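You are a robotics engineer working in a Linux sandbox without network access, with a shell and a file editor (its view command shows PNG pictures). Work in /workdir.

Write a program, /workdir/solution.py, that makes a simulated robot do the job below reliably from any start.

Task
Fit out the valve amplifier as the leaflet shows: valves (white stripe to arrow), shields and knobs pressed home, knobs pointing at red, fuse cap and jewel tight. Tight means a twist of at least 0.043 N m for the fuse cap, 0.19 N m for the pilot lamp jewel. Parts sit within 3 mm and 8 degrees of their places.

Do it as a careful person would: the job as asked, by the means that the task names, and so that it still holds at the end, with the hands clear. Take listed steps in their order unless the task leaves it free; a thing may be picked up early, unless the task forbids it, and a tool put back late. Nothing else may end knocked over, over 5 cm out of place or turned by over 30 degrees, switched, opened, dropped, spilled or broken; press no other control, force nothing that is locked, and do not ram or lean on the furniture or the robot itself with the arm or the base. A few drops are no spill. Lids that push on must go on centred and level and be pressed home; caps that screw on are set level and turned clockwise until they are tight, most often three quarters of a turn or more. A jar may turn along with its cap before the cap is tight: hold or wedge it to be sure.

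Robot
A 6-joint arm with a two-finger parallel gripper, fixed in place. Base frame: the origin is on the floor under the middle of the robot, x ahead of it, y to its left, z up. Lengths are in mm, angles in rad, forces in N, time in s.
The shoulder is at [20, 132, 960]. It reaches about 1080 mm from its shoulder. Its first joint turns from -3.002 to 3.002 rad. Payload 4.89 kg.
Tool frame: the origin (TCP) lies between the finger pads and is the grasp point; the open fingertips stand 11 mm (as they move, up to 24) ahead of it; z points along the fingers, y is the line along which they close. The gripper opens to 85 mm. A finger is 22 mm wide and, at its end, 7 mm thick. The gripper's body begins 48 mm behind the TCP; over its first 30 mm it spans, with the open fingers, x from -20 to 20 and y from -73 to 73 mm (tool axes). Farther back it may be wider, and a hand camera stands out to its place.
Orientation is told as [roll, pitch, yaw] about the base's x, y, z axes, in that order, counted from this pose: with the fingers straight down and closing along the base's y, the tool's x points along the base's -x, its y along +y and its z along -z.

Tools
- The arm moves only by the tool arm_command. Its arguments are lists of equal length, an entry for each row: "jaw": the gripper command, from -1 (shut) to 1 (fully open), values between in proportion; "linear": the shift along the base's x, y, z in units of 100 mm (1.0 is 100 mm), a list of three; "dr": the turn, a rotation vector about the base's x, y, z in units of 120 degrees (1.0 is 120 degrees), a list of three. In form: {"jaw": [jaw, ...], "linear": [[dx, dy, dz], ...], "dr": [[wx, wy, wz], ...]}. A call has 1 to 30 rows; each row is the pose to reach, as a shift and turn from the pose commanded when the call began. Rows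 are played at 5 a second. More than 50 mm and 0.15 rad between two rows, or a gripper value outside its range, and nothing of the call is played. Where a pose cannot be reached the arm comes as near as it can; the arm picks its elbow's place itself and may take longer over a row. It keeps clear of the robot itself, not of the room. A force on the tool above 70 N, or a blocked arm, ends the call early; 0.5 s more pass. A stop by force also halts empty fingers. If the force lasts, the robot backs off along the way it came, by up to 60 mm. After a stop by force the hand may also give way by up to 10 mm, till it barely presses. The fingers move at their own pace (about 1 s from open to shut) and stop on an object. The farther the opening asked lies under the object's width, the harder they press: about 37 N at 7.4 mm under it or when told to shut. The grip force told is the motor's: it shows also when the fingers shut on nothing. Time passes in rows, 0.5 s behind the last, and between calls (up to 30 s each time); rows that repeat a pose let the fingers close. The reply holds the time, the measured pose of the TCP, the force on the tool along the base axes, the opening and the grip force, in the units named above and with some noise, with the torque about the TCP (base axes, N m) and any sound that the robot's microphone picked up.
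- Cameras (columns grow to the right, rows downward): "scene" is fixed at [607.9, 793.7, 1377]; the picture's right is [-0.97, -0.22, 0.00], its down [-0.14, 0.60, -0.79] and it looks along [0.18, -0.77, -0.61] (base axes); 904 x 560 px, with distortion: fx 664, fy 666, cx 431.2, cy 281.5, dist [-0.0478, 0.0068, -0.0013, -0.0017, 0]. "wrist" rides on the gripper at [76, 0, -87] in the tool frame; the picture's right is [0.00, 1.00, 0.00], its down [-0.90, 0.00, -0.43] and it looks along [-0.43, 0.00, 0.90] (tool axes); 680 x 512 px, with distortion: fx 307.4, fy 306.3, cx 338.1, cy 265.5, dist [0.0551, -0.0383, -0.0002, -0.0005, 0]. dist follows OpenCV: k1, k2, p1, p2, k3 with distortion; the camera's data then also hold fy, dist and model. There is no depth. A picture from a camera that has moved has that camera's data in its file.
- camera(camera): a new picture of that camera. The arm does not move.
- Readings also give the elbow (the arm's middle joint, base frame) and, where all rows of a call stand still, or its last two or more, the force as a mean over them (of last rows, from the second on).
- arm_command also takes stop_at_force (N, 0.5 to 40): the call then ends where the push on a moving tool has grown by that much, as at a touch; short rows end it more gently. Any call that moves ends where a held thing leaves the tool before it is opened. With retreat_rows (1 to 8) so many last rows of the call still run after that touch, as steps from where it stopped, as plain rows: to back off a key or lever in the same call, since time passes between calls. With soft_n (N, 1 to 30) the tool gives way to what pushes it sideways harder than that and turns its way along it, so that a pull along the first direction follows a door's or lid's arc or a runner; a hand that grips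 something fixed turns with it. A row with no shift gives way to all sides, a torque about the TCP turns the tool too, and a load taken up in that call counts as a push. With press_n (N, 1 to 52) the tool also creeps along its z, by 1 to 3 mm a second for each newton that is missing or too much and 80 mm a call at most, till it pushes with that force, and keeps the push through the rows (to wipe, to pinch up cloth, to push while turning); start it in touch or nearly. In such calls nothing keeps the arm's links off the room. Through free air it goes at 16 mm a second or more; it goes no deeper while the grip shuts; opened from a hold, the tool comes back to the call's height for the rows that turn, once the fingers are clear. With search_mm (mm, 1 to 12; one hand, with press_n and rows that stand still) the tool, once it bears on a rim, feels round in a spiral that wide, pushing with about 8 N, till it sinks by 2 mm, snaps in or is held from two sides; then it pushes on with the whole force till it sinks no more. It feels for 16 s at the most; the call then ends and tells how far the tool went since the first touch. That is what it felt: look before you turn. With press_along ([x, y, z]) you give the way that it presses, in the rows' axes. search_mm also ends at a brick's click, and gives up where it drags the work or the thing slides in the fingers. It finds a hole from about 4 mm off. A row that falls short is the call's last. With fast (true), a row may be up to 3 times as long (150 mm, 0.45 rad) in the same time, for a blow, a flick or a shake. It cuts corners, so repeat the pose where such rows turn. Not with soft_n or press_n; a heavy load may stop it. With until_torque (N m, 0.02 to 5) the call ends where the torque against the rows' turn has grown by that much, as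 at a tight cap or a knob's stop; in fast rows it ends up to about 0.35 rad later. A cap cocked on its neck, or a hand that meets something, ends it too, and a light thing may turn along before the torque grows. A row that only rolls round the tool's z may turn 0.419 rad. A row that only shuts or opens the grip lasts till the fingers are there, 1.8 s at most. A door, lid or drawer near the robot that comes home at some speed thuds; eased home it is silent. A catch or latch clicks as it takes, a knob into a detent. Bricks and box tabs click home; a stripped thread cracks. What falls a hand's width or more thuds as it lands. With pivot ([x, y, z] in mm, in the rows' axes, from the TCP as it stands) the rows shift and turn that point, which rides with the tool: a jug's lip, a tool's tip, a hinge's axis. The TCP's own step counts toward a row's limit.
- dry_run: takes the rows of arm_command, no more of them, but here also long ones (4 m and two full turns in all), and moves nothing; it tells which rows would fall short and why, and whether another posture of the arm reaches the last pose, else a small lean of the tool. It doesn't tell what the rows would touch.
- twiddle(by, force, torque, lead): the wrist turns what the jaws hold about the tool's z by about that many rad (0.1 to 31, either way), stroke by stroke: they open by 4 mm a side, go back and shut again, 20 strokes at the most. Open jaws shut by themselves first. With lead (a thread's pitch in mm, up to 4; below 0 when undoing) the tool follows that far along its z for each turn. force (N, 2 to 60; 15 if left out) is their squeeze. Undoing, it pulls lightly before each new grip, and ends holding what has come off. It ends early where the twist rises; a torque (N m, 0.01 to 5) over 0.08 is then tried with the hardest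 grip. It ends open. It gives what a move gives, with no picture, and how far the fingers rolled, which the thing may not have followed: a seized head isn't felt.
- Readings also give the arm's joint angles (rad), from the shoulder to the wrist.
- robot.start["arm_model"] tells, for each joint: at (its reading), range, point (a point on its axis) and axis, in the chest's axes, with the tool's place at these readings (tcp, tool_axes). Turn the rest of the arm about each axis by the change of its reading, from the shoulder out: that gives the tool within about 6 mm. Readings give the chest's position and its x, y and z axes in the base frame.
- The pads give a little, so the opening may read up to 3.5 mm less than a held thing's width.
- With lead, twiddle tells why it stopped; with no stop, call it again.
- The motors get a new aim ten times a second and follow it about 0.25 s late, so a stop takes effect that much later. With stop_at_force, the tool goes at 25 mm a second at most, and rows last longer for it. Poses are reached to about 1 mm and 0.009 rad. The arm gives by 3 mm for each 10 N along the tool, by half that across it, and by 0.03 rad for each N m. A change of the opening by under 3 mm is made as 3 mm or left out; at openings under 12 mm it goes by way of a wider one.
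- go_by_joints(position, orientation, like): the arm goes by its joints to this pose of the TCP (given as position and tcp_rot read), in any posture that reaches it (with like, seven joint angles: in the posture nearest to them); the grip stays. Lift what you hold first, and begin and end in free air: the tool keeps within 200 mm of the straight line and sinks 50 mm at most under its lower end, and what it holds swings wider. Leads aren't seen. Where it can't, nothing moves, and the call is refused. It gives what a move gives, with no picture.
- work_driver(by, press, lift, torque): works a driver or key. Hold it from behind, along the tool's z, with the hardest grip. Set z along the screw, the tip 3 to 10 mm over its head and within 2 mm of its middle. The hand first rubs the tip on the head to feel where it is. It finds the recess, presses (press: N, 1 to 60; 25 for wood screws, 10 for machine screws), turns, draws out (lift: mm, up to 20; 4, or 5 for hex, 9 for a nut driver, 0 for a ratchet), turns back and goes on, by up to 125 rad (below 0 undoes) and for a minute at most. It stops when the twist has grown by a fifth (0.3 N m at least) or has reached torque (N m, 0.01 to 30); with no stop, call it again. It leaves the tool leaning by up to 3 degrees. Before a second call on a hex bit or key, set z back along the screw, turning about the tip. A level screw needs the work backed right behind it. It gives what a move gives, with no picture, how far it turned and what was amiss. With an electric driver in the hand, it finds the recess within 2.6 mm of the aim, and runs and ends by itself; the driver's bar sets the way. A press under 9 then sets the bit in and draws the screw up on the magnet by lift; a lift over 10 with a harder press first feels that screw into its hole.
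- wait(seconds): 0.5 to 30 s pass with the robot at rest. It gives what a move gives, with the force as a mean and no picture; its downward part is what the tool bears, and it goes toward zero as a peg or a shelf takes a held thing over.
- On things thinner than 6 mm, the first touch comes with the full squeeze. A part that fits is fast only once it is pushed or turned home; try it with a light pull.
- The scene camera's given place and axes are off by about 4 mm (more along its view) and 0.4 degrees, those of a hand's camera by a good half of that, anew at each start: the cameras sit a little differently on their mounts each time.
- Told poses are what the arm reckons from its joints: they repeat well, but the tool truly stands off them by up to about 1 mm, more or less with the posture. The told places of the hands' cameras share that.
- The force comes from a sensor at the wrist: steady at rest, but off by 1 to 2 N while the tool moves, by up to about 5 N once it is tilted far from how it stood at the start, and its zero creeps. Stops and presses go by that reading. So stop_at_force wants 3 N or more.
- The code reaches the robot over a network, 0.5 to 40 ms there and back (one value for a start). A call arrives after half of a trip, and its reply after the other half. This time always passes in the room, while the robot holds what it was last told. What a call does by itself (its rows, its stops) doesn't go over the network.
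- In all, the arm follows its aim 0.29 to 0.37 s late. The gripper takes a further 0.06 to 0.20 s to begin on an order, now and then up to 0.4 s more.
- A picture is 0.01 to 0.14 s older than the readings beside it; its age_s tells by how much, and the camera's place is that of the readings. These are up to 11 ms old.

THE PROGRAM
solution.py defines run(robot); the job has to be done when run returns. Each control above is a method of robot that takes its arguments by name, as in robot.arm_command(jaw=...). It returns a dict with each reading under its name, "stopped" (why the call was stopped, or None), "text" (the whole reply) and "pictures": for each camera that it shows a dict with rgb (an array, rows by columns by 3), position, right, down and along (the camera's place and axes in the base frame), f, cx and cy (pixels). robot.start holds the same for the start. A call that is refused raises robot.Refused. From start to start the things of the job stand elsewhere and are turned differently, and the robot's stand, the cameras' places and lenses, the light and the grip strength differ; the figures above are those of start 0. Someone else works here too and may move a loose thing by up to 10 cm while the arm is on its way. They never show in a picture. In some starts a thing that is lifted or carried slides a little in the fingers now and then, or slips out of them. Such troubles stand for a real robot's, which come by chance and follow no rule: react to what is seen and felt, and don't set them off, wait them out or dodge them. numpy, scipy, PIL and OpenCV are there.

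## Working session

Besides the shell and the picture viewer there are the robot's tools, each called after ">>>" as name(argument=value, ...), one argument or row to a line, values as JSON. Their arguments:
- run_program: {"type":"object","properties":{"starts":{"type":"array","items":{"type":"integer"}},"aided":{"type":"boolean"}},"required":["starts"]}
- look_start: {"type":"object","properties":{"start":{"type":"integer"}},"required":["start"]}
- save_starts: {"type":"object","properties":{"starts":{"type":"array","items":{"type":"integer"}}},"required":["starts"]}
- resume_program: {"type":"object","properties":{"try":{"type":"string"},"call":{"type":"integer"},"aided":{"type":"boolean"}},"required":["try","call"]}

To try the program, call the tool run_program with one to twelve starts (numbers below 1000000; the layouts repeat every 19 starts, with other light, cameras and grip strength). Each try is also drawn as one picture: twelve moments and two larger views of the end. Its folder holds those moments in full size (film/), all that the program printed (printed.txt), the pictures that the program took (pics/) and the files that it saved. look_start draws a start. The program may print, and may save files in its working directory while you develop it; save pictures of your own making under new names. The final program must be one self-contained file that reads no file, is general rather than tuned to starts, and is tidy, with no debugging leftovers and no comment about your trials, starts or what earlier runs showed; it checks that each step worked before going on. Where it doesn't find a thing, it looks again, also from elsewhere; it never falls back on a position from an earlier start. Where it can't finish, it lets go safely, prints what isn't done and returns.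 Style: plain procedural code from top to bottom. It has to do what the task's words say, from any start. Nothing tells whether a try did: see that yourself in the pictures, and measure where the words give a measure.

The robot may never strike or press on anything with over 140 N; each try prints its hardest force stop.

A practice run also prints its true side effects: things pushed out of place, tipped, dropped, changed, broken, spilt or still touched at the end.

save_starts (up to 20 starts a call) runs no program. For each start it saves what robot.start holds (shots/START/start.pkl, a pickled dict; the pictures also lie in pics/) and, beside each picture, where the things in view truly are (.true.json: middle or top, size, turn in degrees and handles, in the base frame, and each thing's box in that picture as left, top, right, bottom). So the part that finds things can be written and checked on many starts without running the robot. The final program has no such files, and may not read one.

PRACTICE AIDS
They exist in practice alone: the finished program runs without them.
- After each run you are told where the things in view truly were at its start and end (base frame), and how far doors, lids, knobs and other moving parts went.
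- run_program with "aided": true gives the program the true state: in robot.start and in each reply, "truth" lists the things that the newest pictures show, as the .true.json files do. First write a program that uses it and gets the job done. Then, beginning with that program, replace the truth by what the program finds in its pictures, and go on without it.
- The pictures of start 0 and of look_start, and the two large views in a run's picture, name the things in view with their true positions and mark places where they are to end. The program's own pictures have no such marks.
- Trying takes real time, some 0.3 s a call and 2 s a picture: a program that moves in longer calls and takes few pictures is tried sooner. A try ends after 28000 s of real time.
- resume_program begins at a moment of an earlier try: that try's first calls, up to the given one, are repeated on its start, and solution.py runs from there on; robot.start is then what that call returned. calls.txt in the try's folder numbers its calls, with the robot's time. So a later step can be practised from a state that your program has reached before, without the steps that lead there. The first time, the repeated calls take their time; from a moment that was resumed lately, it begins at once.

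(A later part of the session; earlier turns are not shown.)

```bash
cd /workdir && ls && wc -l src/*.py dev/*.py && cat src/a_head.py src/b_room.py src/c_motion.py
```

```text
dev
pics
runs
shots
solution.py
src
start0
v
   136 src/a_head.py
   160 src/b_room.py
    83 src/c_motion.py
   148 src/d_pictures.py
   228 src/e_looks.py
   153 src/f_finding.py
   116 src/g_looking.py
   220 src/s_skills.py
    78 src/t_chassis.py
    26 src/u_run.py
    39 dev/ba0.py
    94 dev/base.py
    40 dev/cam.py
    12 dev/ed.py
    23 dev/hand.py
    48 dev/lib.py
    10 dev/m1.py
    20 dev/m2.py
    19 dev/mont.py
    12 dev/sh.py
    66 dev/spy.py
    73 dev/stub.py
     3 dev/t1.py
    13 dev/t10.py
    28 dev/t11.py
     7 dev/t12.py
     8 dev/t13.py
     6 dev/t14.py
    12 dev/t15.py
     9 dev/t16.py
    20 dev/t17.py
    20 dev/t18.py
    10 dev/t19.py
    14 dev/t2.py
    17 dev/t20.py
     3 dev/t21.py
    18 dev/t22.py
    14 dev/t23.py
    13 dev/t24.py
    17 dev/t25.py
    13 dev/t26.py
     5 dev/t3.py
    10 dev/t4.py
    18 dev/t5.py
    14 dev/t6.py
    12 dev/t7.py
     3 dev/t8.py
    34 dev/t9.py
    36 dev/t9b.py
    21 dev/truthlib.py
    27 dev/x1.py
    25 dev/x2.py
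  2254 total
"""Fits out the valve amplifier in the order of its leaflet.

Lengths are in mm, angles in rad, forces in N. Poses are 4 x 4 matrices in the robot's base frame.
A part's own frame stands at its foot with z along its axis; a valve's stripe lies towards -y and a
knob points towards +y. The chassis frame lies in the middle of the deck, with the controls at -y.
"""
from types import SimpleNamespace as Record

import cv2
import numpy as np
from scipy import ndimage
from scipy.optimize import least_squares
from scipy.spatial import cKDTree
from scipy.spatial.transform import Rotation

# ---------------------------------------------------------------- the things of the job

BENCH = 740.0
DECK = BENCH + 55
BLOCK_TOP = BENCH + 20
BLOCK_HOLES = (-120, -60, 0, 60, 120)
PINS = 13.5
VALVES = ("preamp valve", "power valve", "rectifier valve")
KEYED = VALVES + ("knob",)

# outline: (height, radius) from the foot up.  width: between the pads.  hold: height at which the tool's
# axis crosses the part's.  low: lowest height for the fingertips.  entry: height above home at which the part
# rests once it has found its hole.  rise: height above home at which it hangs free.  push: force that seats it.
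KINDS = {
    "preamp valve": Record(outline=[(0, 15.75), (18, 15.75), (18.1, 14), (46, 14), (52, 10), (54.5, 3)],
                           width=28, hold=35, low=20, entry=11.5, rise=27, push=27),
    "power valve": Record(outline=[(0, 15.75), (18, 15.75), (18.1, 14.75), (64, 14.75), (70, 10), (72.5, 3)],
                          width=29.5, hold=44, low=26, entry=11.5, rise=27, push=27),
    "rectifier valve": Record(outline=[(0, 15.75), (18, 15.75), (18.1, 14.75), (50, 19.5), (70, 14), (80, 13), (88, 4)],
                              width=38, hold=50, low=33, entry=11.5, rise=27, push=27),
    "shield": Record(outline=[(0, 20), (60, 20), (66, 17.5)], width=40, hold=46, low=28, entry=12, rise=64, push=25),
    "fuse": Record(outline=[(0, 3.15), (32, 3.15)], width=6.3, hold=27, low=21, entry=7, rise=25, push=0),
    "jewel": Record(outline=[(0, 9.75), (9, 9.75), (14, 7), (17, 2)], width=19.5, hold=6, low=1.5, entry=4, rise=16, push=0),
    "fuse cap": Record(outline=[(0, 9.5), (16, 9.5)], width=19, hold=10, low=2.5, entry=5, rise=18, push=0),
    "knob": Record(outline=[(0, 13), (16, 13)], width=14.4, hold=11, low=4.5, entry=8, rise=18, push=22),
}

# The leaflet's steps: what goes in, and where its foot ends in the chassis frame.
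STEPS = (
    ("preamp valve", (-145, 0, 4)), ("preamp valve", (-75, 0, 4)),
    ("shield", (-145, 0, 1)), ("shield", (-75, 0, 1)),
    ("power valve", (-5, 0, 4)), ("power valve", (60, 0, 4)),
    ("rectifier valve", (135, 0, 4)),
    ("fuse", (135, -60, -1)), ("fuse cap", (135, -60, 13)), ("jewel", (65, -60, 3)),
    ("knob", (-140, -60, 4)), ("knob", (-75, -60, 4)), ("knob", (-10, -60, 4)),
)
TIGHT = {"fuse cap": 0.043, "jewel": 0.19}

# ---------------------------------------------------------------- geometry

UP = np.array([0.0, 0.0, 1.0])
FINGERS_DOWN = np.diag([-1.0, 1.0, -1.0, 1.0])
FIRST_JOINT = np.array([60.0, 0.0, 960.0])
CAMERA_OUT = 76.0


def shift(x, y, z):
    pose = np.eye(4)
    pose[:3, 3] = x, y, z
    return pose


def turn(x, y, z):
    pose = np.eye(4)
    pose[:3, :3] = cv2.Rodrigues(np.array([x, y, z], float))[0]
    return pose


def raised(pose, by):
    return shift(0, 0, by) @ pose


def inverse(pose):
    return np.linalg.inv(pose)


def placed(pose, points):
    return np.asarray(points, float) @ pose[:3, :3].T + pose[:3, 3]


def nudged(pose, by):
    """The pose shifted by by[:3] and turned about its own origin by by[3:], both in base axes."""
    result = turn(*by[3:]) @ pose
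    result[:3, 3] = pose[:3, 3] + by[:3]
    return result


def difference(start, end):
    """The nudge that takes start to end."""
    return np.r_[end[:3, 3] - start[:3, 3], Rotation.from_matrix(end[:3, :3] @ start[:3, :3].T).as_rotvec()]


def length(vector):
    return np.linalg.norm(vector, axis=-1)


def unit(vector):
    return vector / np.maximum(length(vector), 1e-9)[..., None]


def wrapped(angle):
    return (angle + np.pi) % (2 * np.pi) - np.pi


def heading(vector):
    return np.arctan2(vector[1], vector[0])


def outward(point):
    """The level direction from the robot to a point."""
    return unit((point - FIRST_JOINT) * (1, 1, 0))


def swing(axis):
    """The shortest rotation vector that takes the vertical to this axis."""
    return unit(np.cross(UP, axis)) * np.arccos(np.clip(axis[2], -1, 1))


def stands(pose):
    return pose[2, 2] > 0.999


def ring(radius, height, count):
    angles = np.arange(count) * 2 * np.pi / count
    return np.c_[radius * np.cos(angles), radius * np.sin(angles), np.full(count, float(height))]


def lattice(xs, ys, zs):
    return np.stack(np.meshgrid(xs, ys, zs, indexing="ij"), -1).reshape(-1, 3).astype(float)


# ---------------------------------------------------------------- reach and clearance

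def arm_posture(tool):
    """Reach to spare, the last joint's angle, and points along the wrist's links."""
    along = tool[:3, 2]
    wrist = tool[:3, 3] - 242 * along
    x, y, _ = wrist - FIRST_JOINT
    first = np.arctan2(y, x) - np.arcsin(min(134 / np.hypot(x, y), 1))
    side = np.array([-np.sin(first), np.cos(first), 0])
    link = unit(np.cross(side, along))
    forearm = wrist + 100 * link - 134 * side
    stretch = length(forearm - FIRST_JOINT)
    roll = np.arctan2(-link @ tool[:3, 1], link @ tool[:3, 0])
    return Record(spare=min(817 - stretch, stretch - 260), roll=roll,
                  links=np.array([wrist, wrist + 100 * link, forearm + 67 * side, forearm]))


def fingertip(width):
    """How far the fingertips stand ahead of the TCP at this opening."""
    return np.interp(width, (30, 40, 60, 85), (24, 22.3, 18.6, 11))


def hand_boxes(width):
    """The half of the hand at +y as rounded boxes in the tool frame: middles, half sizes and radii."""
    tip, pad = fingertip(width), width / 2
    knuckle = 62 + width / 8
    boxes = np.array([
        (-11, 11, pad, pad + 8, tip - 20, tip, 0),
        (-11, 11, pad, pad + 15, tip - 38, tip - 20, 0),
        (-14, 14, pad, pad + 31, -80, tip - 38, 0),
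        (-20, 20, 0, pad + 25, -80, tip - 45, 0),
        (-14, 14, 0, knuckle, -95, tip - 68, 0),
        (-30, 30, 0, 40, -100, -72, 0),
        (0, 0, 0, 0, -240, -105, 41),
        (-55, -38, 0, 20, -122, -84, 0),
        (30, 100, 0, 15, -122, -80, 0)], float)
    return (boxes[:, 1:6:2] + boxes[:, 0:6:2]) / 2, (boxes[:, 1:6:2] - boxes[:, 0:6:2]) / 2, boxes[:, 6]


def clearance(points, tool, width, load=None):
    """The gap, up to 30 mm, between the points and the hand, its wrist and the part that it carries."""
    middles, halves, radii = hand_boxes(width)
    local = placed(inverse(tool), points)
    local[:, 1] = np.abs(local[:, 1])
    near = local[(np.abs(local[:, 0] - 22) < 108) & (local[:, 1] < 103) & (local[:, 2] < 54)]
    gaps = [30.0, np.min(length(np.maximum(np.abs(near[:, None] - middles) - halves, 0)) - radii, initial=30)]
    slope = tool[2, :3] * (1, 0, 1) - np.abs(tool[2, :3]) * (0, 1, 0)
    above_bench = tool[2, 3] + middles @ slope - halves @ np.abs(slope) - radii - BENCH
    gaps += [above_bench[1:].min(), 12 * above_bench[0]]
    for link in arm_posture(tool).links:
        high = points[points[:, 2] > link[2] - 92]
        gaps += [np.min(length(high - link), initial=92) - 62, link[2] - 62 - BENCH]
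    if load is not None:
        outline = np.array(KINDS[load.kind].outline)
        local = placed(load.grasp @ inverse(tool), points)
        below = np.maximum(-PINS * (load.kind in VALVES) - local[:, 2], local[:, 2] - outline[-1, 0])
        beside = length(local[:, :2]) - outline[:, 1].max()
        gaps.append(np.hypot(np.maximum(below, 0), np.maximum(beside, 0)).min())
    return np.min(gaps)


def box_points(x0, x1, y0, y1, z0, z1):
    """Points on the top and the sides of a box."""
    points = lattice(*(np.linspace(a, b, int((b - a) / 7) + 2) for a, b in ((x0, x1), (y0, y1), (z0, z1))))
    return points[np.isin(points[:, 0], (x0, x1)) | np.isin(points[:, 1], (y0, y1)) | (points[:, 2] == z1)]


def round_points(outline):
    """Points on the top and the side of a turned shape."""
    heights, radii = np.transpose(outline)
    levels = np.linspace(heights[0], heights[-1], int(np.ptp(heights) / 6) + 2)
    return np.vstack([ring(np.interp(z, heights, radii), z, 16) for z in levels] + [ring(radii[-1] / 2, heights[-1], 6)])


def chassis_points():
    posts = [(-110, 68, 16, 50), (-145, 0, 17.5, 9), (-75, 0, 17.5, 9), (135, -60, 5, 9), (65, -60, 3, 9),
             (-140, -60, 1, 12), (-75, -60, 1, 12), (-10, -60, 1, 12)]
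    return np.vstack([box_points(-180, 180, -95, 95, -55, -9), box_points(72, 158, 44, 92, 0, 67),
                      box_points(-54, 14, 44, 92, 0, 53)]
                     + [round_points([(0, radius), (top, radius)]) + (x, y, 0) for x, y, radius, top in posts]
                     + [lattice(np.linspace(-180, 180, 70), (-95, 95), 0), lattice((-180, 180), np.linspace(-95, 95, 38), 0)])


def obstacles(job, but=None):
    """Points on everything that stands on the bench."""
    clouds = [job.clutter, placed(job.chassis, chassis_points())]
    for block in job.blocks:
        corners = corners_of(block.kind)
        clouds.append(placed(block.pose, box_points(*np.c_[corners.min(0), corners.max(0)].ravel())))
    for part in job.loose:
        if part is not but:
            clouds.append(placed(part.pose, round_points(KINDS[part.kind].outline)))
    for kind, place in job.fitted:
        clouds.append(placed(job.chassis, round_points(KINDS[kind].outline) + place))
    return np.vstack(clouds)


# ---------------------------------------------------------------- choosing a grasp

GRASP_TURNS = np.radians(np.arange(0, 360, 10))
UPRIGHT_TILTS = np.radians([0, 5, -5, 10, -10, 14, -14, 18, -18, 21, -21, 24, -24, 27, -27, 30, -30])
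SIDE_TILTS = np.radians(np.arange(-120, 121, 7.5))
OPEN_BY = 14


def grasp_pose(kind, about, tilt, upright):
    """The tool's pose in the part's frame: turned about the part's axis, then tilted about the closing line."""
    shape = KINDS[kind]
    depth = (shape.hold - shape.low - 11 * abs(np.sin(tilt))) / np.cos(tilt) if upright else 6
    return (shift(0, 0, shape.hold) @ turn(0, 0, about) @ turn(0, tilt, 0) @ FINGERS_DOWN
            @ shift(0, 0, depth - fingertip(shape.width)))


def backed_off(tool, by):
    """The tool drawn back as nearly upward as the plane of its pads allows."""
    return shift(*(by * unit(UP - tool[2, 1] * tool[:3, 1]))) @ tool


def pose_cost(points, tool, width, rise):
    """How awkward it is to work at this pose and up to rise above it; infinite where it can't be done."""
    low, high = arm_posture(tool), arm_posture(raised(tool, rise))
    spare = min(low.spare, high.spare)
    if spare < 4 or abs(low.roll) > 2.97 or tool[2, 2] > -0.3:
        return np.inf
    gap = clearance(points, tool, width)
    if gap < 3:
        return np.inf
    return ((max(0, 1 - spare / 25) * 2) ** 2 + (max(0, 1 - gap / 14) * 3) ** 2 + 8 * abs(tool[2, 1])
            + max(0, abs(low.roll) - 2.7) * 2 + abs(low.roll) / 20)


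def arrival_costs(points, kind, goal, grasps):
    """How awkward it is to bring a part to the goal by each of a round of grasps, with room to turn one that screws on."""
    costs = [pose_cost(points, goal @ grasp, KINDS[kind].width + 9, KINDS[kind].rise) for grasp in grasps]
    return np.mean([np.roll(costs, k) for k in ((-2, -1, 0, 1, 2) if kind in TIGHT else (0,))], axis=0)


def plan_grasp(job, part, goals, keyed):
    """The best way to take a part to one of the goals, or None. Unless it is keyed, it may arrive turned about its axis."""
    points, best = obstacles(job, part), None
    upright, handiest = stands(part.pose), np.mean([length(swing(pose[:3, 2])) for pose in [part.pose] + goals[:1]])
    for tilt in UPRIGHT_TILTS if upright else sorted(SIDE_TILTS, key=lambda tilt: abs(abs(tilt) - handiest)):
        start = np.full(len(GRASP_TURNS), 4 * abs(abs(tilt) - handiest))
        if best is not None and start[0] >= best.cost:
            break
        if part.kind == "knob" and upright:
            start[np.abs(np.cos(GRASP_TURNS)) > 0.01] = np.inf
        if part.kind in VALVES and keyed:
            start += np.maximum(np.abs(wrapped(GRASP_TURNS - np.pi / 2)) - 0.15, 0) ** 2 * 5
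        grasps = [grasp_pose(part.kind, about, tilt, upright) for about in GRASP_TURNS]
        for i in np.flatnonzero(np.isfinite(start)):
            start[i] += pose_cost(points, part.pose @ grasps[i], KINDS[part.kind].width + OPEN_BY, 25)
        for goal in goals if np.isfinite(start).any() else ():
            end = arrival_costs(points, part.kind, goal, grasps)
            i, j = [np.argmin(start + end)] * 2 if keyed else (np.argmin(start), np.argmin(end))
            if start[i] + end[j] < (np.inf if best is None else best.cost):
                best = Record(cost=start[i] + end[j], grasp=grasps[i], goal=goal @ grasps[j] @ inverse(grasps[i]))
    return best


# ---------------------------------------------------------------- moving the arm

def measured(job):
    pose = shift(*job.reply["position"])
    pose[:3, :3] = Rotation.from_euler("xyz", job.reply["tcp_rot"]).as_matrix()
    return pose @ FINGERS_DOWN


def play(job, poses, widths=None, **options):
    """Plays the poses as rows. Tells whether all of them were played."""
    widths = [job.width] * len(poses) if widths is None else widths
    for first in range(0, len(poses), 21):
        rows = np.array([difference(job.aim, pose) for pose in poses[first:first + 21]])
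        last = first + len(rows) - 1
        job.reply = job.robot.arm_command(
            jaw=[float(width) / 42.5 - 1 for width in widths[first:last + 1]], linear=(rows[:, :3] / 100).tolist(),
            dr=(rows[:, 3:] / np.radians(120)).tolist(), **options)
        job.heard += job.reply["text"]
        job.aim, job.width = poses[last], widths[last]
        error = difference(job.aim, measured(job))
        cut_short = job.reply["stopped"] or "out of reach" in job.reply["text"]
        drifted = length(job.reply["force"]) < 6 and (length(error[:3]) > 1 or length(error[3:]) > 0.01)
        if cut_short or drifted or "press_n" in options:
            job.aim = measured(job)
        if cut_short:
            return False
    return True


def line(start, end, step=40.0):
    """Evenly spaced poses from start (left out) to end."""
    whole = difference(start, end)
    count = int(max(length(whole[:3]) / step, length(whole[3:]) / 0.13)) + 1
    return [nudged(start, whole * k / count) for k in range(1, count + 1)]


def move(job, pose, step=40.0, **options):
    return play(job, line(job.aim, pose, step) + [pose], **options)


def set_fingers(job, width):
    play(job, [job.aim], [width])


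def within_reach(tool):
    """The pose, leant outward and drawn in by as little as lets the arm reach it."""
    out = outward(tool[:3, 3])
    for _ in range(100):
        if arm_posture(tool).spare >= 3:
            break
        tool = nudged(tool, np.r_[-0.5 * out, 0.005 * np.cross(out, UP)])
    return tool


def crossing(start, end):
    """Poses from start to end that turn the way round which the last joint allows."""
    leans = [swing(-pose[:3, 2]) for pose in (start, end)]
    first, last = (heading((turn(*-lean) @ pose @ FINGERS_DOWN)[:, 0]) for lean, pose in zip(leans, (start, end)))
    step, lean, short = end[:3, 3] - start[:3, 3], leans[1] - leans[0], wrapped(last - first)
    ways = []
    for roll in (short, short - np.copysign(2 * np.pi, short)):
        count = int(max(length(step) / 40, (length(lean) + abs(roll)) / 0.125)) + 1
        ways.append([within_reach(shift(*(start[:3, 3] + s * step)) @ turn(*(leans[0] + s * lean))
                                  @ turn(0, 0, first + s * roll) @ FINGERS_DOWN) for s in np.linspace(0, 1, count + 1)])
    return min(ways, key=lambda way: np.abs(np.diff([arm_posture(pose).roll for pose in way])).sum())


def travel(job, goal, width=None):
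    """Goes up, across and down to a pose, no higher than it takes to keep well clear of everything."""
    points = obstacles(job, job.held)
    width = job.width if width is None else width
    span = KINDS[job.held.kind].width if job.held else max(width, job.width)
    lowest = max(job.aim[2, 3], goal[2, 3])
    for height in np.arange(lowest, max(lowest, 1010) + 1, 15):
        way = crossing(raised(job.aim, height - job.aim[2, 3]), raised(goal, height - goal[2, 3]))
        if all(clearance(points, pose, span, job.held) > 18 for a, b in zip(way, way[1:]) for pose in [a] + line(a, b, 22)):
            break
    lift = line(job.aim, way[0], 25)
    poses = lift + [pose for a, b in zip([way[0]] + way, way + [way[-1]]) for pose in line(a, b, 48)]
    poses = [within_reach(pose) for pose in poses + line(way[-1], goal, 25) + [goal]]
    return play(job, poses, [job.width] * len(lift) + [width] * (len(poses) - len(lift)))
```

```bash
cd /workdir && cat src/d_pictures.py src/e_looks.py
```

```text
# ---------------------------------------------------------------- pictures

def view_of(job, shot, camera):
    """A picture without its distortion, with the hand and the blank border marked as hidden."""
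    lens = np.array([[shot["f"], 0, shot["cx"]], [0, shot.get("fy", shot["f"]), shot["cy"]], [0, 0, 1]])
    distortion = np.array(shot.get("dist", np.zeros(5)), float)
    rgb = np.ascontiguousarray(shot["rgb"], np.uint8)
    view = Record(rgb=cv2.undistort(rgb, lens, distortion).astype(np.float32), lens=lens, told=np.eye(4))
    view.told[:3] = np.transpose([shot["right"], shot["down"], shot["along"], shot["position"]])
    set_mount(view, job.mount if camera == "wrist" else np.zeros(6))
    hidden = np.uint8(cv2.undistort(np.full(rgb.shape[:2], 255, np.uint8), lens, distortion) < 250)
    if camera == "wrist":
        middles, halves, _ = hand_boxes(job.reply["opening"])
        for middle, half in zip(middles[:6], halves):
            for side in (1, -1):
                corners = (middle + half * lattice((-1, 1), (-1, 1), (-1, 1))) * (1, side, 1)
                paint(hidden, pixels(view, placed(measured(job), corners)), 1)
    view.hidden = cv2.dilate(hidden, np.ones((5, 5), np.uint8)) > 0
    return view


def take_picture(job, camera="wrist"):
    return view_of(job, job.robot.camera(camera=camera)["pictures"][camera], camera)


def set_mount(view, mount):
    """Places the camera: mount is how far it sits from its told pose, in its own axes."""
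    view.pose = view.told @ shift(*mount[:3]) @ turn(*mount[3:])
    view.matrix = view.lens @ inverse(view.pose)[:3]


def pixels(view, points):
    seen = points @ view.matrix[:, :3].T + view.matrix[:, 3]
    return seen[..., :2] / np.maximum(seen[..., 2:], 10)


def paint(image, corners, value):
    cv2.fillConvexPoly(image, cv2.convexHull(np.int32(np.clip(corners, -8000, 8000) * 16)), value, shift=4)


def sampled(view, image, points):
    """The image's values at a grid of points in the room, and whether each is in sight."""
    spots = np.float32(np.clip(pixels(view, points), -9, 9999))
    ahead = (points - view.pose[:3, 3]) @ view.pose[:3, 2] > 10
    in_sight = cv2.remap(np.uint8(~view.hidden), spots, None, cv2.INTER_NEAREST) > 0
    return cv2.remap(image, spots, None, cv2.INTER_LINEAR), in_sight & ahead


def sheet(half_x, half_y, step):
    """A level grid of points round the origin, x along its rows."""
    xs, ys = np.meshgrid(np.arange(-half_x, half_x + step / 2, step), np.arange(-half_y, half_y + step / 2, step))
    return np.dstack([xs, ys, np.zeros_like(xs)])


# ---------------------------------------------------------------- finding the chassis

SOCKETS = [place[0] for kind, place in STEPS if kind in VALVES]
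SHAFTS = [place[0] for kind, place in STEPS if kind == "knob"]
# Patches of the deck that are easy to match: middle and half size.
LANDMARKS = ([((x, 0, 4), (10.5, 10.5)) for x in SOCKETS] + [((x, -29, 0), (10, 10)) for x in SOCKETS]
             + [((x + side, -58, 0), (7, 16)) for x in SHAFTS for side in (-19, 19)])


def deck_shade(points):
    """How bright the deck is in red light at these points of the chassis frame."""
    x, y = points[..., 0], points[..., 1]
    shade = np.where((np.abs(x) < 180) & (np.abs(y) < 95), 0.6, 0.25)
    shade[(np.abs(x) < 176) & (np.abs(y + 63.5) < 27.5)] = 0.15
    shade[((np.abs(x - 115) < 43) | (np.abs(x + 20) < 34)) & (np.abs(y - 68) < 22)] = 0.15
    for socket in SOCKETS:
        spot = x - socket + 1j * y
        pin = 8.75 * np.exp(1j * (np.floor(np.angle(spot) * 4 / np.pi) + 0.5) * np.pi / 4)
        shade[np.abs(spot) < 14.3] = 0.85
        shade[(np.abs(spot) < 4) | (np.abs(spot - pin) < 1.4) | (np.abs(spot + 4.3j) < 1.3)] = 0.15
        shade[(y > -33.4) & (y < -21.4 - 2 * np.abs(x - socket))] = 0.15
    for shaft in SHAFTS:
        spot = y + 60 + 1j * (x - shaft)
        tick = spot * np.exp(-1j * np.clip(np.round(np.angle(spot) * 6 / np.pi), -4, 4) * np.pi / 6)
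        shade[(np.abs(tick.real - 18.75) < 2.25) & (np.abs(tick.imag) < 0.6)] = 0.85
    return np.float32(shade)


def spot_chassis(view):
    """The pose on the mat at which the chassis best matches a picture, or None."""
    step = 5.0
    grid = sheet(700, 1000, step) + (600, 0, DECK)
    red, in_sight = sampled(view, cv2.GaussianBlur(view.rgb[..., 0], (0, 0), 1), grid)
    mat = sampled(view, likeness(tints(view), MAT), grid)[0] * in_sight
    bare, bench, best = np.argwhere(cv2.blur(mat, (5, 5)) > 0.8), np.zeros(mat.shape, np.uint8), (0.2, None)
    if not len(bare):
        return None
    paint(bench, bare[:, ::-1], 1)
    for yaw in np.radians(np.arange(0, 360, 3)):
        local = placed(turn(0, 0, -yaw), sheet(210, 210, step))
        deck = (np.abs(local[..., :2]) < (180, 95)).all(-1)
        shade = cv2.GaussianBlur(deck_shade(local), (0, 0), 0.7)
        pattern = deck * (shade - shade[deck].mean()) / shade[deck].std()
        alike, level, power, covered = (
            cv2.filter2D(np.float32(image), -1, np.float32(weights / deck.sum()))
            for image, weights in ((red, pattern), (red, deck), (red ** 2, deck), (bench * (in_sight - mat), deck)))
        _, score, _, (column, row) = cv2.minMaxLoc(alike / np.sqrt(np.abs(power - level ** 2) + 50) * covered ** 2)
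        if score > best[0]:
            best = (score, shift(*grid[row, column]) @ turn(0, 0, yaw))
    return best[1]


def sight_landmarks(view, chassis, reach):
    """The landmarks found within reach mm of where they should be, each as its chassis point and its pixel."""
    found, step = [], 0.5
    for middle, (half_x, half_y) in LANDMARKS:
        patch, in_sight = sampled(view, view.rgb, placed(chassis, sheet(half_x + reach, half_y + reach, step) + middle))
        if in_sight.mean() < 0.5:
            continue
        blur = length(placed(chassis, middle) - view.pose[:3, 3]) / view.lens[0, 0] * 0.7
        fine = cv2.GaussianBlur(deck_shade(sheet(half_x, half_y, step / 3) + middle), (0, 0), 3 * blur / step)
        match = cv2.matchTemplate(patch[..., 0].copy(), fine[::3, ::3].copy(), cv2.TM_CCOEFF_NORMED)
        _, score, _, peak = cv2.minMaxLoc(cv2.resize(match, None, fx=5, fy=5, interpolation=cv2.INTER_LANCZOS4))
        offset = (np.array(peak) - 2) / 5 * step - reach
        if score > (0.93 if middle[1] == -29 else 0.75) and np.abs(offset).max() < reach - step:
            found.append((middle, pixels(view, placed(chassis, np.r_[offset, 0] + middle))))
    return found


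def locate_chassis(job, views, reaches, calibrate=False):
    """Refines the chassis pose, and if asked the wrist camera's mount, from the landmarks. Tells how many agree."""
    agreeing = 0
    for reach in reaches:
        sightings = [(view, sight_landmarks(view, job.chassis, reach)) for view in views]
        sightings = [(view, *map(np.array, zip(*found))) for view, found in sightings if found]
        if not sightings:
            return 0
        leeway = np.r_[reach / 3, reach / 3, reach / 1000, np.repeat((2.5, 0.005), 3) * calibrate]

        def errors(guess):
            change = guess * leeway
            chassis = job.chassis @ shift(*change[:2], 0) @ turn(0, 0, change[2])
            for view in views:
                set_mount(view, job.mount + change[3:])
            misses = [pixels(view, placed(chassis, points)) - spots for view, points, spots in sightings]
            return np.r_[np.vstack(misses).ravel(), guess]

        best = least_squares(errors, np.zeros(9), loss="soft_l1" if reach > 6 else "cauchy").x
        agreeing = int((length(errors(best)[:-9].reshape(-1, 2)) < 2.5).sum())
        change = best * leeway
        job.chassis, job.mount = job.chassis @ shift(*change[:2], 0) @ turn(0, 0, change[2]), job.mount + change[3:]
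    return agreeing


# ---------------------------------------------------------------- what the things look like

# Ranges of log brightness, redness and yellowness, each counted from that of the bench's green mat.
MATERIALS = {
    "mat": ((-0.7, 0.35), (-0.10, 0.07), (-0.06, 0.08)),
    "black": ((-3.0, -0.25), (0.10, 0.42), (-0.22, 0.11)),
    "sooty": ((-3.0, -0.8), (-0.02, 0.32), (-0.22, 0.02)),
    "charcoal": ((-3.0, 0.0), (0.15, 0.38), (-0.22, -0.04)),
    "hollow": ((-3.0, -0.5), (-0.15, 0.25), (-0.15, 0.08)),
    "steel": ((-1.2, 0.9), (0.13, 0.33), (-0.25, 0.02)),
    "metal": ((0.1, 1.2), (0.17, 0.35), (-0.22, -0.04)),
    "paint": ((-0.6, 0.8), (0.13, 0.25), (-0.21, -0.12)),
    "cream": ((-0.15, 1.1), (0.21, 0.33), (-0.08, 0.10)),
    "red": ((-1.4, 0.2), (0.66, 2.50), (-0.20, 0.18)),
    "brown": ((-1.0, -0.05), (0.45, 0.68), (-0.03, 0.35)),
    "wood": ((-0.2, 0.8), (0.36, 0.50), (0.05, 0.20)),
    "shaded wood": ((-1.1, -0.1), (0.33, 0.62), (0.05, 0.38)),
    "mirror": ((-3.0, 3.0), (-3.0, 3.0), (-3.0, 3.0)),
}
MATERIAL_NUMBER = {name: number for number, name in enumerate(MATERIALS)}
MATERIAL_RANGES = np.float32(list(MATERIALS.values()))
MAT, MIRROR = MATERIAL_NUMBER["mat"], MATERIAL_NUMBER["mirror"]


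def turned(*outline):
    return np.vstack([ring(radius, height, 20) for height, radius in outline])


def valve_pieces(material, top, radius):
    return [(material, turned((0, 15.75), (18, 15.75))), ("steel", turned((-10, 8.5), (0, 9))),
            ("steel", turned((26, 10.5))), ("steel", turned((19, 7.5), (top - 14, 7.5))),
            ("steel", turned((top - 14, radius - 0.5), (top - 7.5, radius - 1), (top - 2.5, radius - 5), (top, 2)))]


# Each thing as convex pieces: material and corners. The first piece is the one that is searched for.
PIECES = {
    "preamp valve": valve_pieces("red", 54.5, 14),
    "power valve": valve_pieces("black", 72.5, 14.75),
    "rectifier valve": valve_pieces("brown", 88, 13.5),
    "shield": [("metal", turned((62, 19.3), (66, 17.8))), ("hollow", turned((66.1, 8.7))), ("mirror", turned((0, 20), (60, 20)))],
    "fuse": [("metal", turned((0, 3.15), (32, 3.15)))],
    "jewel": [("red", turned((9.5, 8.7), (12.5, 7.9), (15.3, 5.4), (17, 1))), ("mirror", turned((0, 10), (9.5, 10)))],
    "fuse cap": [("charcoal", turned((16, 9.3))), ("sooty", turned((0, 9.5), (15, 9.5)))],
    "knob": [("cream", turned((0, 11.2), (3, 11.2))), ("cream", turned((3, 7.5), (16, 7))),
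             ("cream", np.vstack([lattice((-4.2, 4.2), (-12, 7), (3, 15.5)), lattice((-0.6, 0.6), 17, (3, 15.5))])),
             ("steel", lattice((-0.7, 0.7), (1, 16), 16))],
    "valve block": [("wood", lattice((-150, 150), (-26, 26), 0)), ("shaded wood", lattice((-150, 150), (-26, 26), (-20, 0)))]
                   + [("shaded wood", turned((0.5, 11)) + (x, 0, 0)) for x in BLOCK_HOLES],
    "fuse block": [("wood", lattice((-22, 22), (-18, 18), 0)), ("shaded wood", lattice((-22, 22), (-18, 18), (-16, 0)))],
    "chassis": [("steel", lattice((-180, 180), (-95, 95), (-55, 0))), ("paint", lattice((-180, 180), (-95, 95), 0)),
                ("charcoal", lattice((-176, 176), (-91, -36), 0)),
                ("charcoal", np.vstack([lattice((72, 158), (57, 79), (0, 67)), lattice((82, 148), (44, 92), (8, 57))])),
                ("charcoal", np.vstack([lattice((-54, 14), (57, 79), (0, 53)), lattice((-45, 5), (44, 92), (7, 45))])),
                ("metal", turned((0, 16), (51, 16)) + (-110, 68, 0))]
               + [("mirror", turned((0, 19), (8, 19)) + (x, 0, 0)) for x in SOCKETS]
               + [("mirror", turned((0, 11), (13, 6)) + (x, -60, 0)) for x in SHAFTS + [65]],
}
LYING_TILT = {"preamp valve": 1.62, "power valve": 1.59, "rectifier valve": 1.5}


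def corners_of(kind):
    return np.vstack([corners for _, corners in PIECES[kind]])


def in_painting_order(view, kind, pose):
    """The thing's pieces as material and pixels, those that lie behind first."""
    eye = placed(inverse(pose), view.pose[:3, 3])
    pieces = sorted(PIECES[kind], key=lambda piece: -abs(eye[2] - piece[1][:, 2].mean()))
    return [(material, pixels(view, placed(pose, corners))) for material, corners in pieces]


def tints(view):
    """Each pixel's brightness, redness and yellowness, counted from the mat's."""
    if not hasattr(view, "tints"):
        red, green, blue = np.moveaxis(np.log(cv2.GaussianBlur(view.rgb, (0, 0), 0.8) + 10), -1, 0)
        view.tints = np.dstack([green, red - green, green - blue])
        mat = (red - green < -0.14) & (green - blue > 0.03) & ~view.hidden
        view.tints -= np.median(view.tints[mat], axis=0) if mat.sum() > 2000 else np.float32((4.65, -0.24, 0.18))
    return view.tints


def likeness(tint, material):
    """From 0 to 1, how well the tints suit the material, given by its number, or one for each pixel."""
    ranges = MATERIAL_RANGES[material]
    excess = (tint - np.clip(tint, ranges[..., 0], ranges[..., 1])) / np.float32((0.2, 0.05, 0.04))
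    return np.exp(-0.5 * np.einsum("...i,...i", excess, excess))


def known_things(job, but=None):
    """Kind and pose of everything that has been found."""
    return ([("chassis", job.chassis)] + [(thing.kind, thing.pose) for thing in job.blocks + job.loose if thing is not but]
            + [(kind, job.chassis @ shift(*place)) for kind, place in job.fitted])


def backdrop(view, things, point=None):
    """The material expected at each pixel, and where known things hide what is at the point."""
    eye = view.pose[:3, 3]
    expected, hidden = np.zeros(view.hidden.shape, np.uint8), np.uint8(view.hidden)
    for kind, pose in sorted(things, key=lambda thing: (thing[0] in KINDS, -length(thing[1][:3, 3] - eye))):
        for material, corners in in_painting_order(view, kind, pose):
            paint(expected, corners, MATERIAL_NUMBER[material])
        if point is not None:
            local_eye, local_point = placed(inverse(pose), [eye, point])
            for _, corners in PIECES[kind]:
                nearest = np.clip(local_point, corners.min(0), corners.max(0))
                if (local_eye - nearest) @ (local_point - nearest) < 0:
                    paint(hidden, pixels(view, placed(pose, corners)), 1)
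    return expected, hidden > 0


# ---------------------------------------------------------------- matching a thing to pictures

def cut_outs(views, things, kind, pose, margin):
    """From each view, the patch round a thing, with how much better than the backdrop each of its materials suits."""
    corners = placed(pose, corners_of(kind))
    middle, patches = corners.mean(0), []
    materials = sorted({piece[0] for piece in PIECES[kind]} - {"mirror"})
    for view in views:
        spots = pixels(view, corners)
        border = margin * view.lens[0, 0] / max((middle - view.pose[:3, 3]) @ view.pose[:3, 2], 10) + 4
        left, top = np.int32(np.clip(spots.min(0) - border, 0, view.hidden.shape[::-1]))
        right, bottom = np.int32(np.clip(spots.max(0) + border, 0, view.hidden.shape[::-1]))
        if min(right - left, bottom - top) < 1.5 * border:
            continue
        window = np.s_[top:bottom, left:right]
        expected, hidden = (image[window] for image in backdrop(view, things, middle))
        shown = ~hidden & (expected != MIRROR) & ((expected == MAT) | (kind in KINDS))
        behind = likeness(tints(view)[window], expected)
        suits = np.array([behind] + [likeness(tints(view)[window], MATERIAL_NUMBER[name]) for name in materials])
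        gains = np.array([cv2.GaussianBlur((np.maximum(suit, 0.35) - behind) * shown, (0, 0), 0.8) for suit in suits])
        patches.append(Record(view=view, corner=(left, top), shown=shown, expected=expected, suits=suits, gains=gains,
                              materials=["mirror"] + materials))
    return patches


def drawn(patch, kind, pose):
    """The thing in the patch: 0 beside it, else 1 plus the place of the material in the patch's list."""
    image = np.zeros(patch.shown.shape, np.uint8)
    for material, corners in in_painting_order(patch.view, kind, pose):
        paint(image, corners - patch.corner, 1 + patch.materials.index(material))
    return image


def evidence(patches, kind, pose):
    """How many more pixels are accounted for with the thing at this pose than without it."""
    total = 0.0
    for patch in patches:
        image = drawn(patch, kind, pose)
        total += sum(patch.gains[k][image == k + 1].sum() for k in range(1, len(patch.gains)))
    return total


def agreement(patches, kind, pose):
    """From 0 to 1 each, how well the pictures show the thing's main colour, its body, and the backdrop all round it."""
    sums = np.zeros((3, 2))
    for patch in patches:
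        image = drawn(patch, kind, pose)
        near, far = (cv2.dilate(image, np.ones((size, size), np.uint8)) > 0 for size in (5, 11))
        rim = patch.suits[0][far & ~near & patch.shown]
        sums[2] += rim.sum(), rim.size
        for k, material in list(enumerate(patch.materials))[1:]:
            area = (image == k + 1) & patch.shown
            telling = 1 - likeness(MATERIAL_RANGES[MATERIAL_NUMBER[material]].mean(-1), patch.expected[area])
            sums[1] += patch.gains[k][area] @ telling, telling.sum()
            if material == PIECES[kind][0][0]:
                sums[0] += patch.suits[k][area].sum(), area.sum()
    return np.maximum(sums[:, 0], 0) / (sums[:, 1] + 25)


def best_pose(score, start, steps, finest):
    """Climbs to the nudge of the start pose that scores best; steps are the first strides along the six ways."""
    strides = [stride for stride in np.diag(np.array(steps, float)) if stride.any()]
    nudge, best, scale = np.zeros(6), score(start), 1.0
    for _ in range(80):
        before = best
        for stride in strides:
            for sense in (scale, -scale):
                trial = score(nudged(start, nudge + sense * stride))
                if trial > best:
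                    nudge, best = nudge + sense * stride, trial
                    break
        scale /= 1 if best > before else 2
        if scale < finest:
            break
    return nudged(start, nudge)


def floor_under(job, points):
    """The height of what a thing would rest on at these points."""
    floor = np.full(points.shape[:-1], BENCH)
    for kind, pose in known_things(job)[:1 + len(job.blocks)]:
        inside = (np.abs(placed(inverse(pose), points)) < PIECES[kind][0][1].max(0))[..., :2].all(-1)
        floor = np.where(inside, pose[2, 3], floor)
    return floor


def resting(kind, pose, floor):
    """The pose let down till the thing rests on the floor, or in the hole of a block if it stands upright there."""
    corners = np.vstack([corners_of(kind)] + [ring(4, -PINS, 12)] * (kind in VALVES))
    in_hole = stands(pose) and BENCH < floor < DECK
    sunk = in_hole * (PINS if kind in VALVES else 12 if kind == "fuse" else 0)
    return raised(pose, floor - sunk - (corners @ pose[2, :3]).min() - pose[2, 3])


def leans(kind, pose):
    return not stands(pose) and abs(pose[2, 2] - np.cos(LYING_TILT[kind])) > 1e-3


def match(patches, kind, pose, floor, stride=3.0, finest=0.1):
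    """The resting pose near the given one that suits the patches best."""
    spin = {"knob": 0.2, "fuse block": 0.1, "valve block": 0.03}.get(kind, 0) if stands(pose) else 0.12
    tip, middle = 0.12 * leans(kind, pose), shift(*corners_of(kind).mean(0))

    def settled(centred):
        return resting(kind, centred @ inverse(middle), floor)

    return settled(best_pose(lambda trial: evidence(patches, kind, settled(trial)), pose @ middle,
                             (stride, stride, 0, tip, tip, spin), finest))


def stances(kind):
    """The ways in which a thing of this kind may rest: lists of turns that differ only in heading."""
    headings = [turn(0, 0, yaw) for yaw in np.radians(np.arange(0, 360, 20))]
    ways = [headings[:9], headings[9:]] if kind == "knob" else [headings[:1] if kind in KINDS else headings[:9]]
    tilts = [LYING_TILT[kind], 1.0, 0.55] if kind in VALVES else [LYING_TILT[kind]] if kind in LYING_TILT else []
    return ways + [[way @ turn(0, tilt, 0) for way in headings] for tilt in tilts]
```

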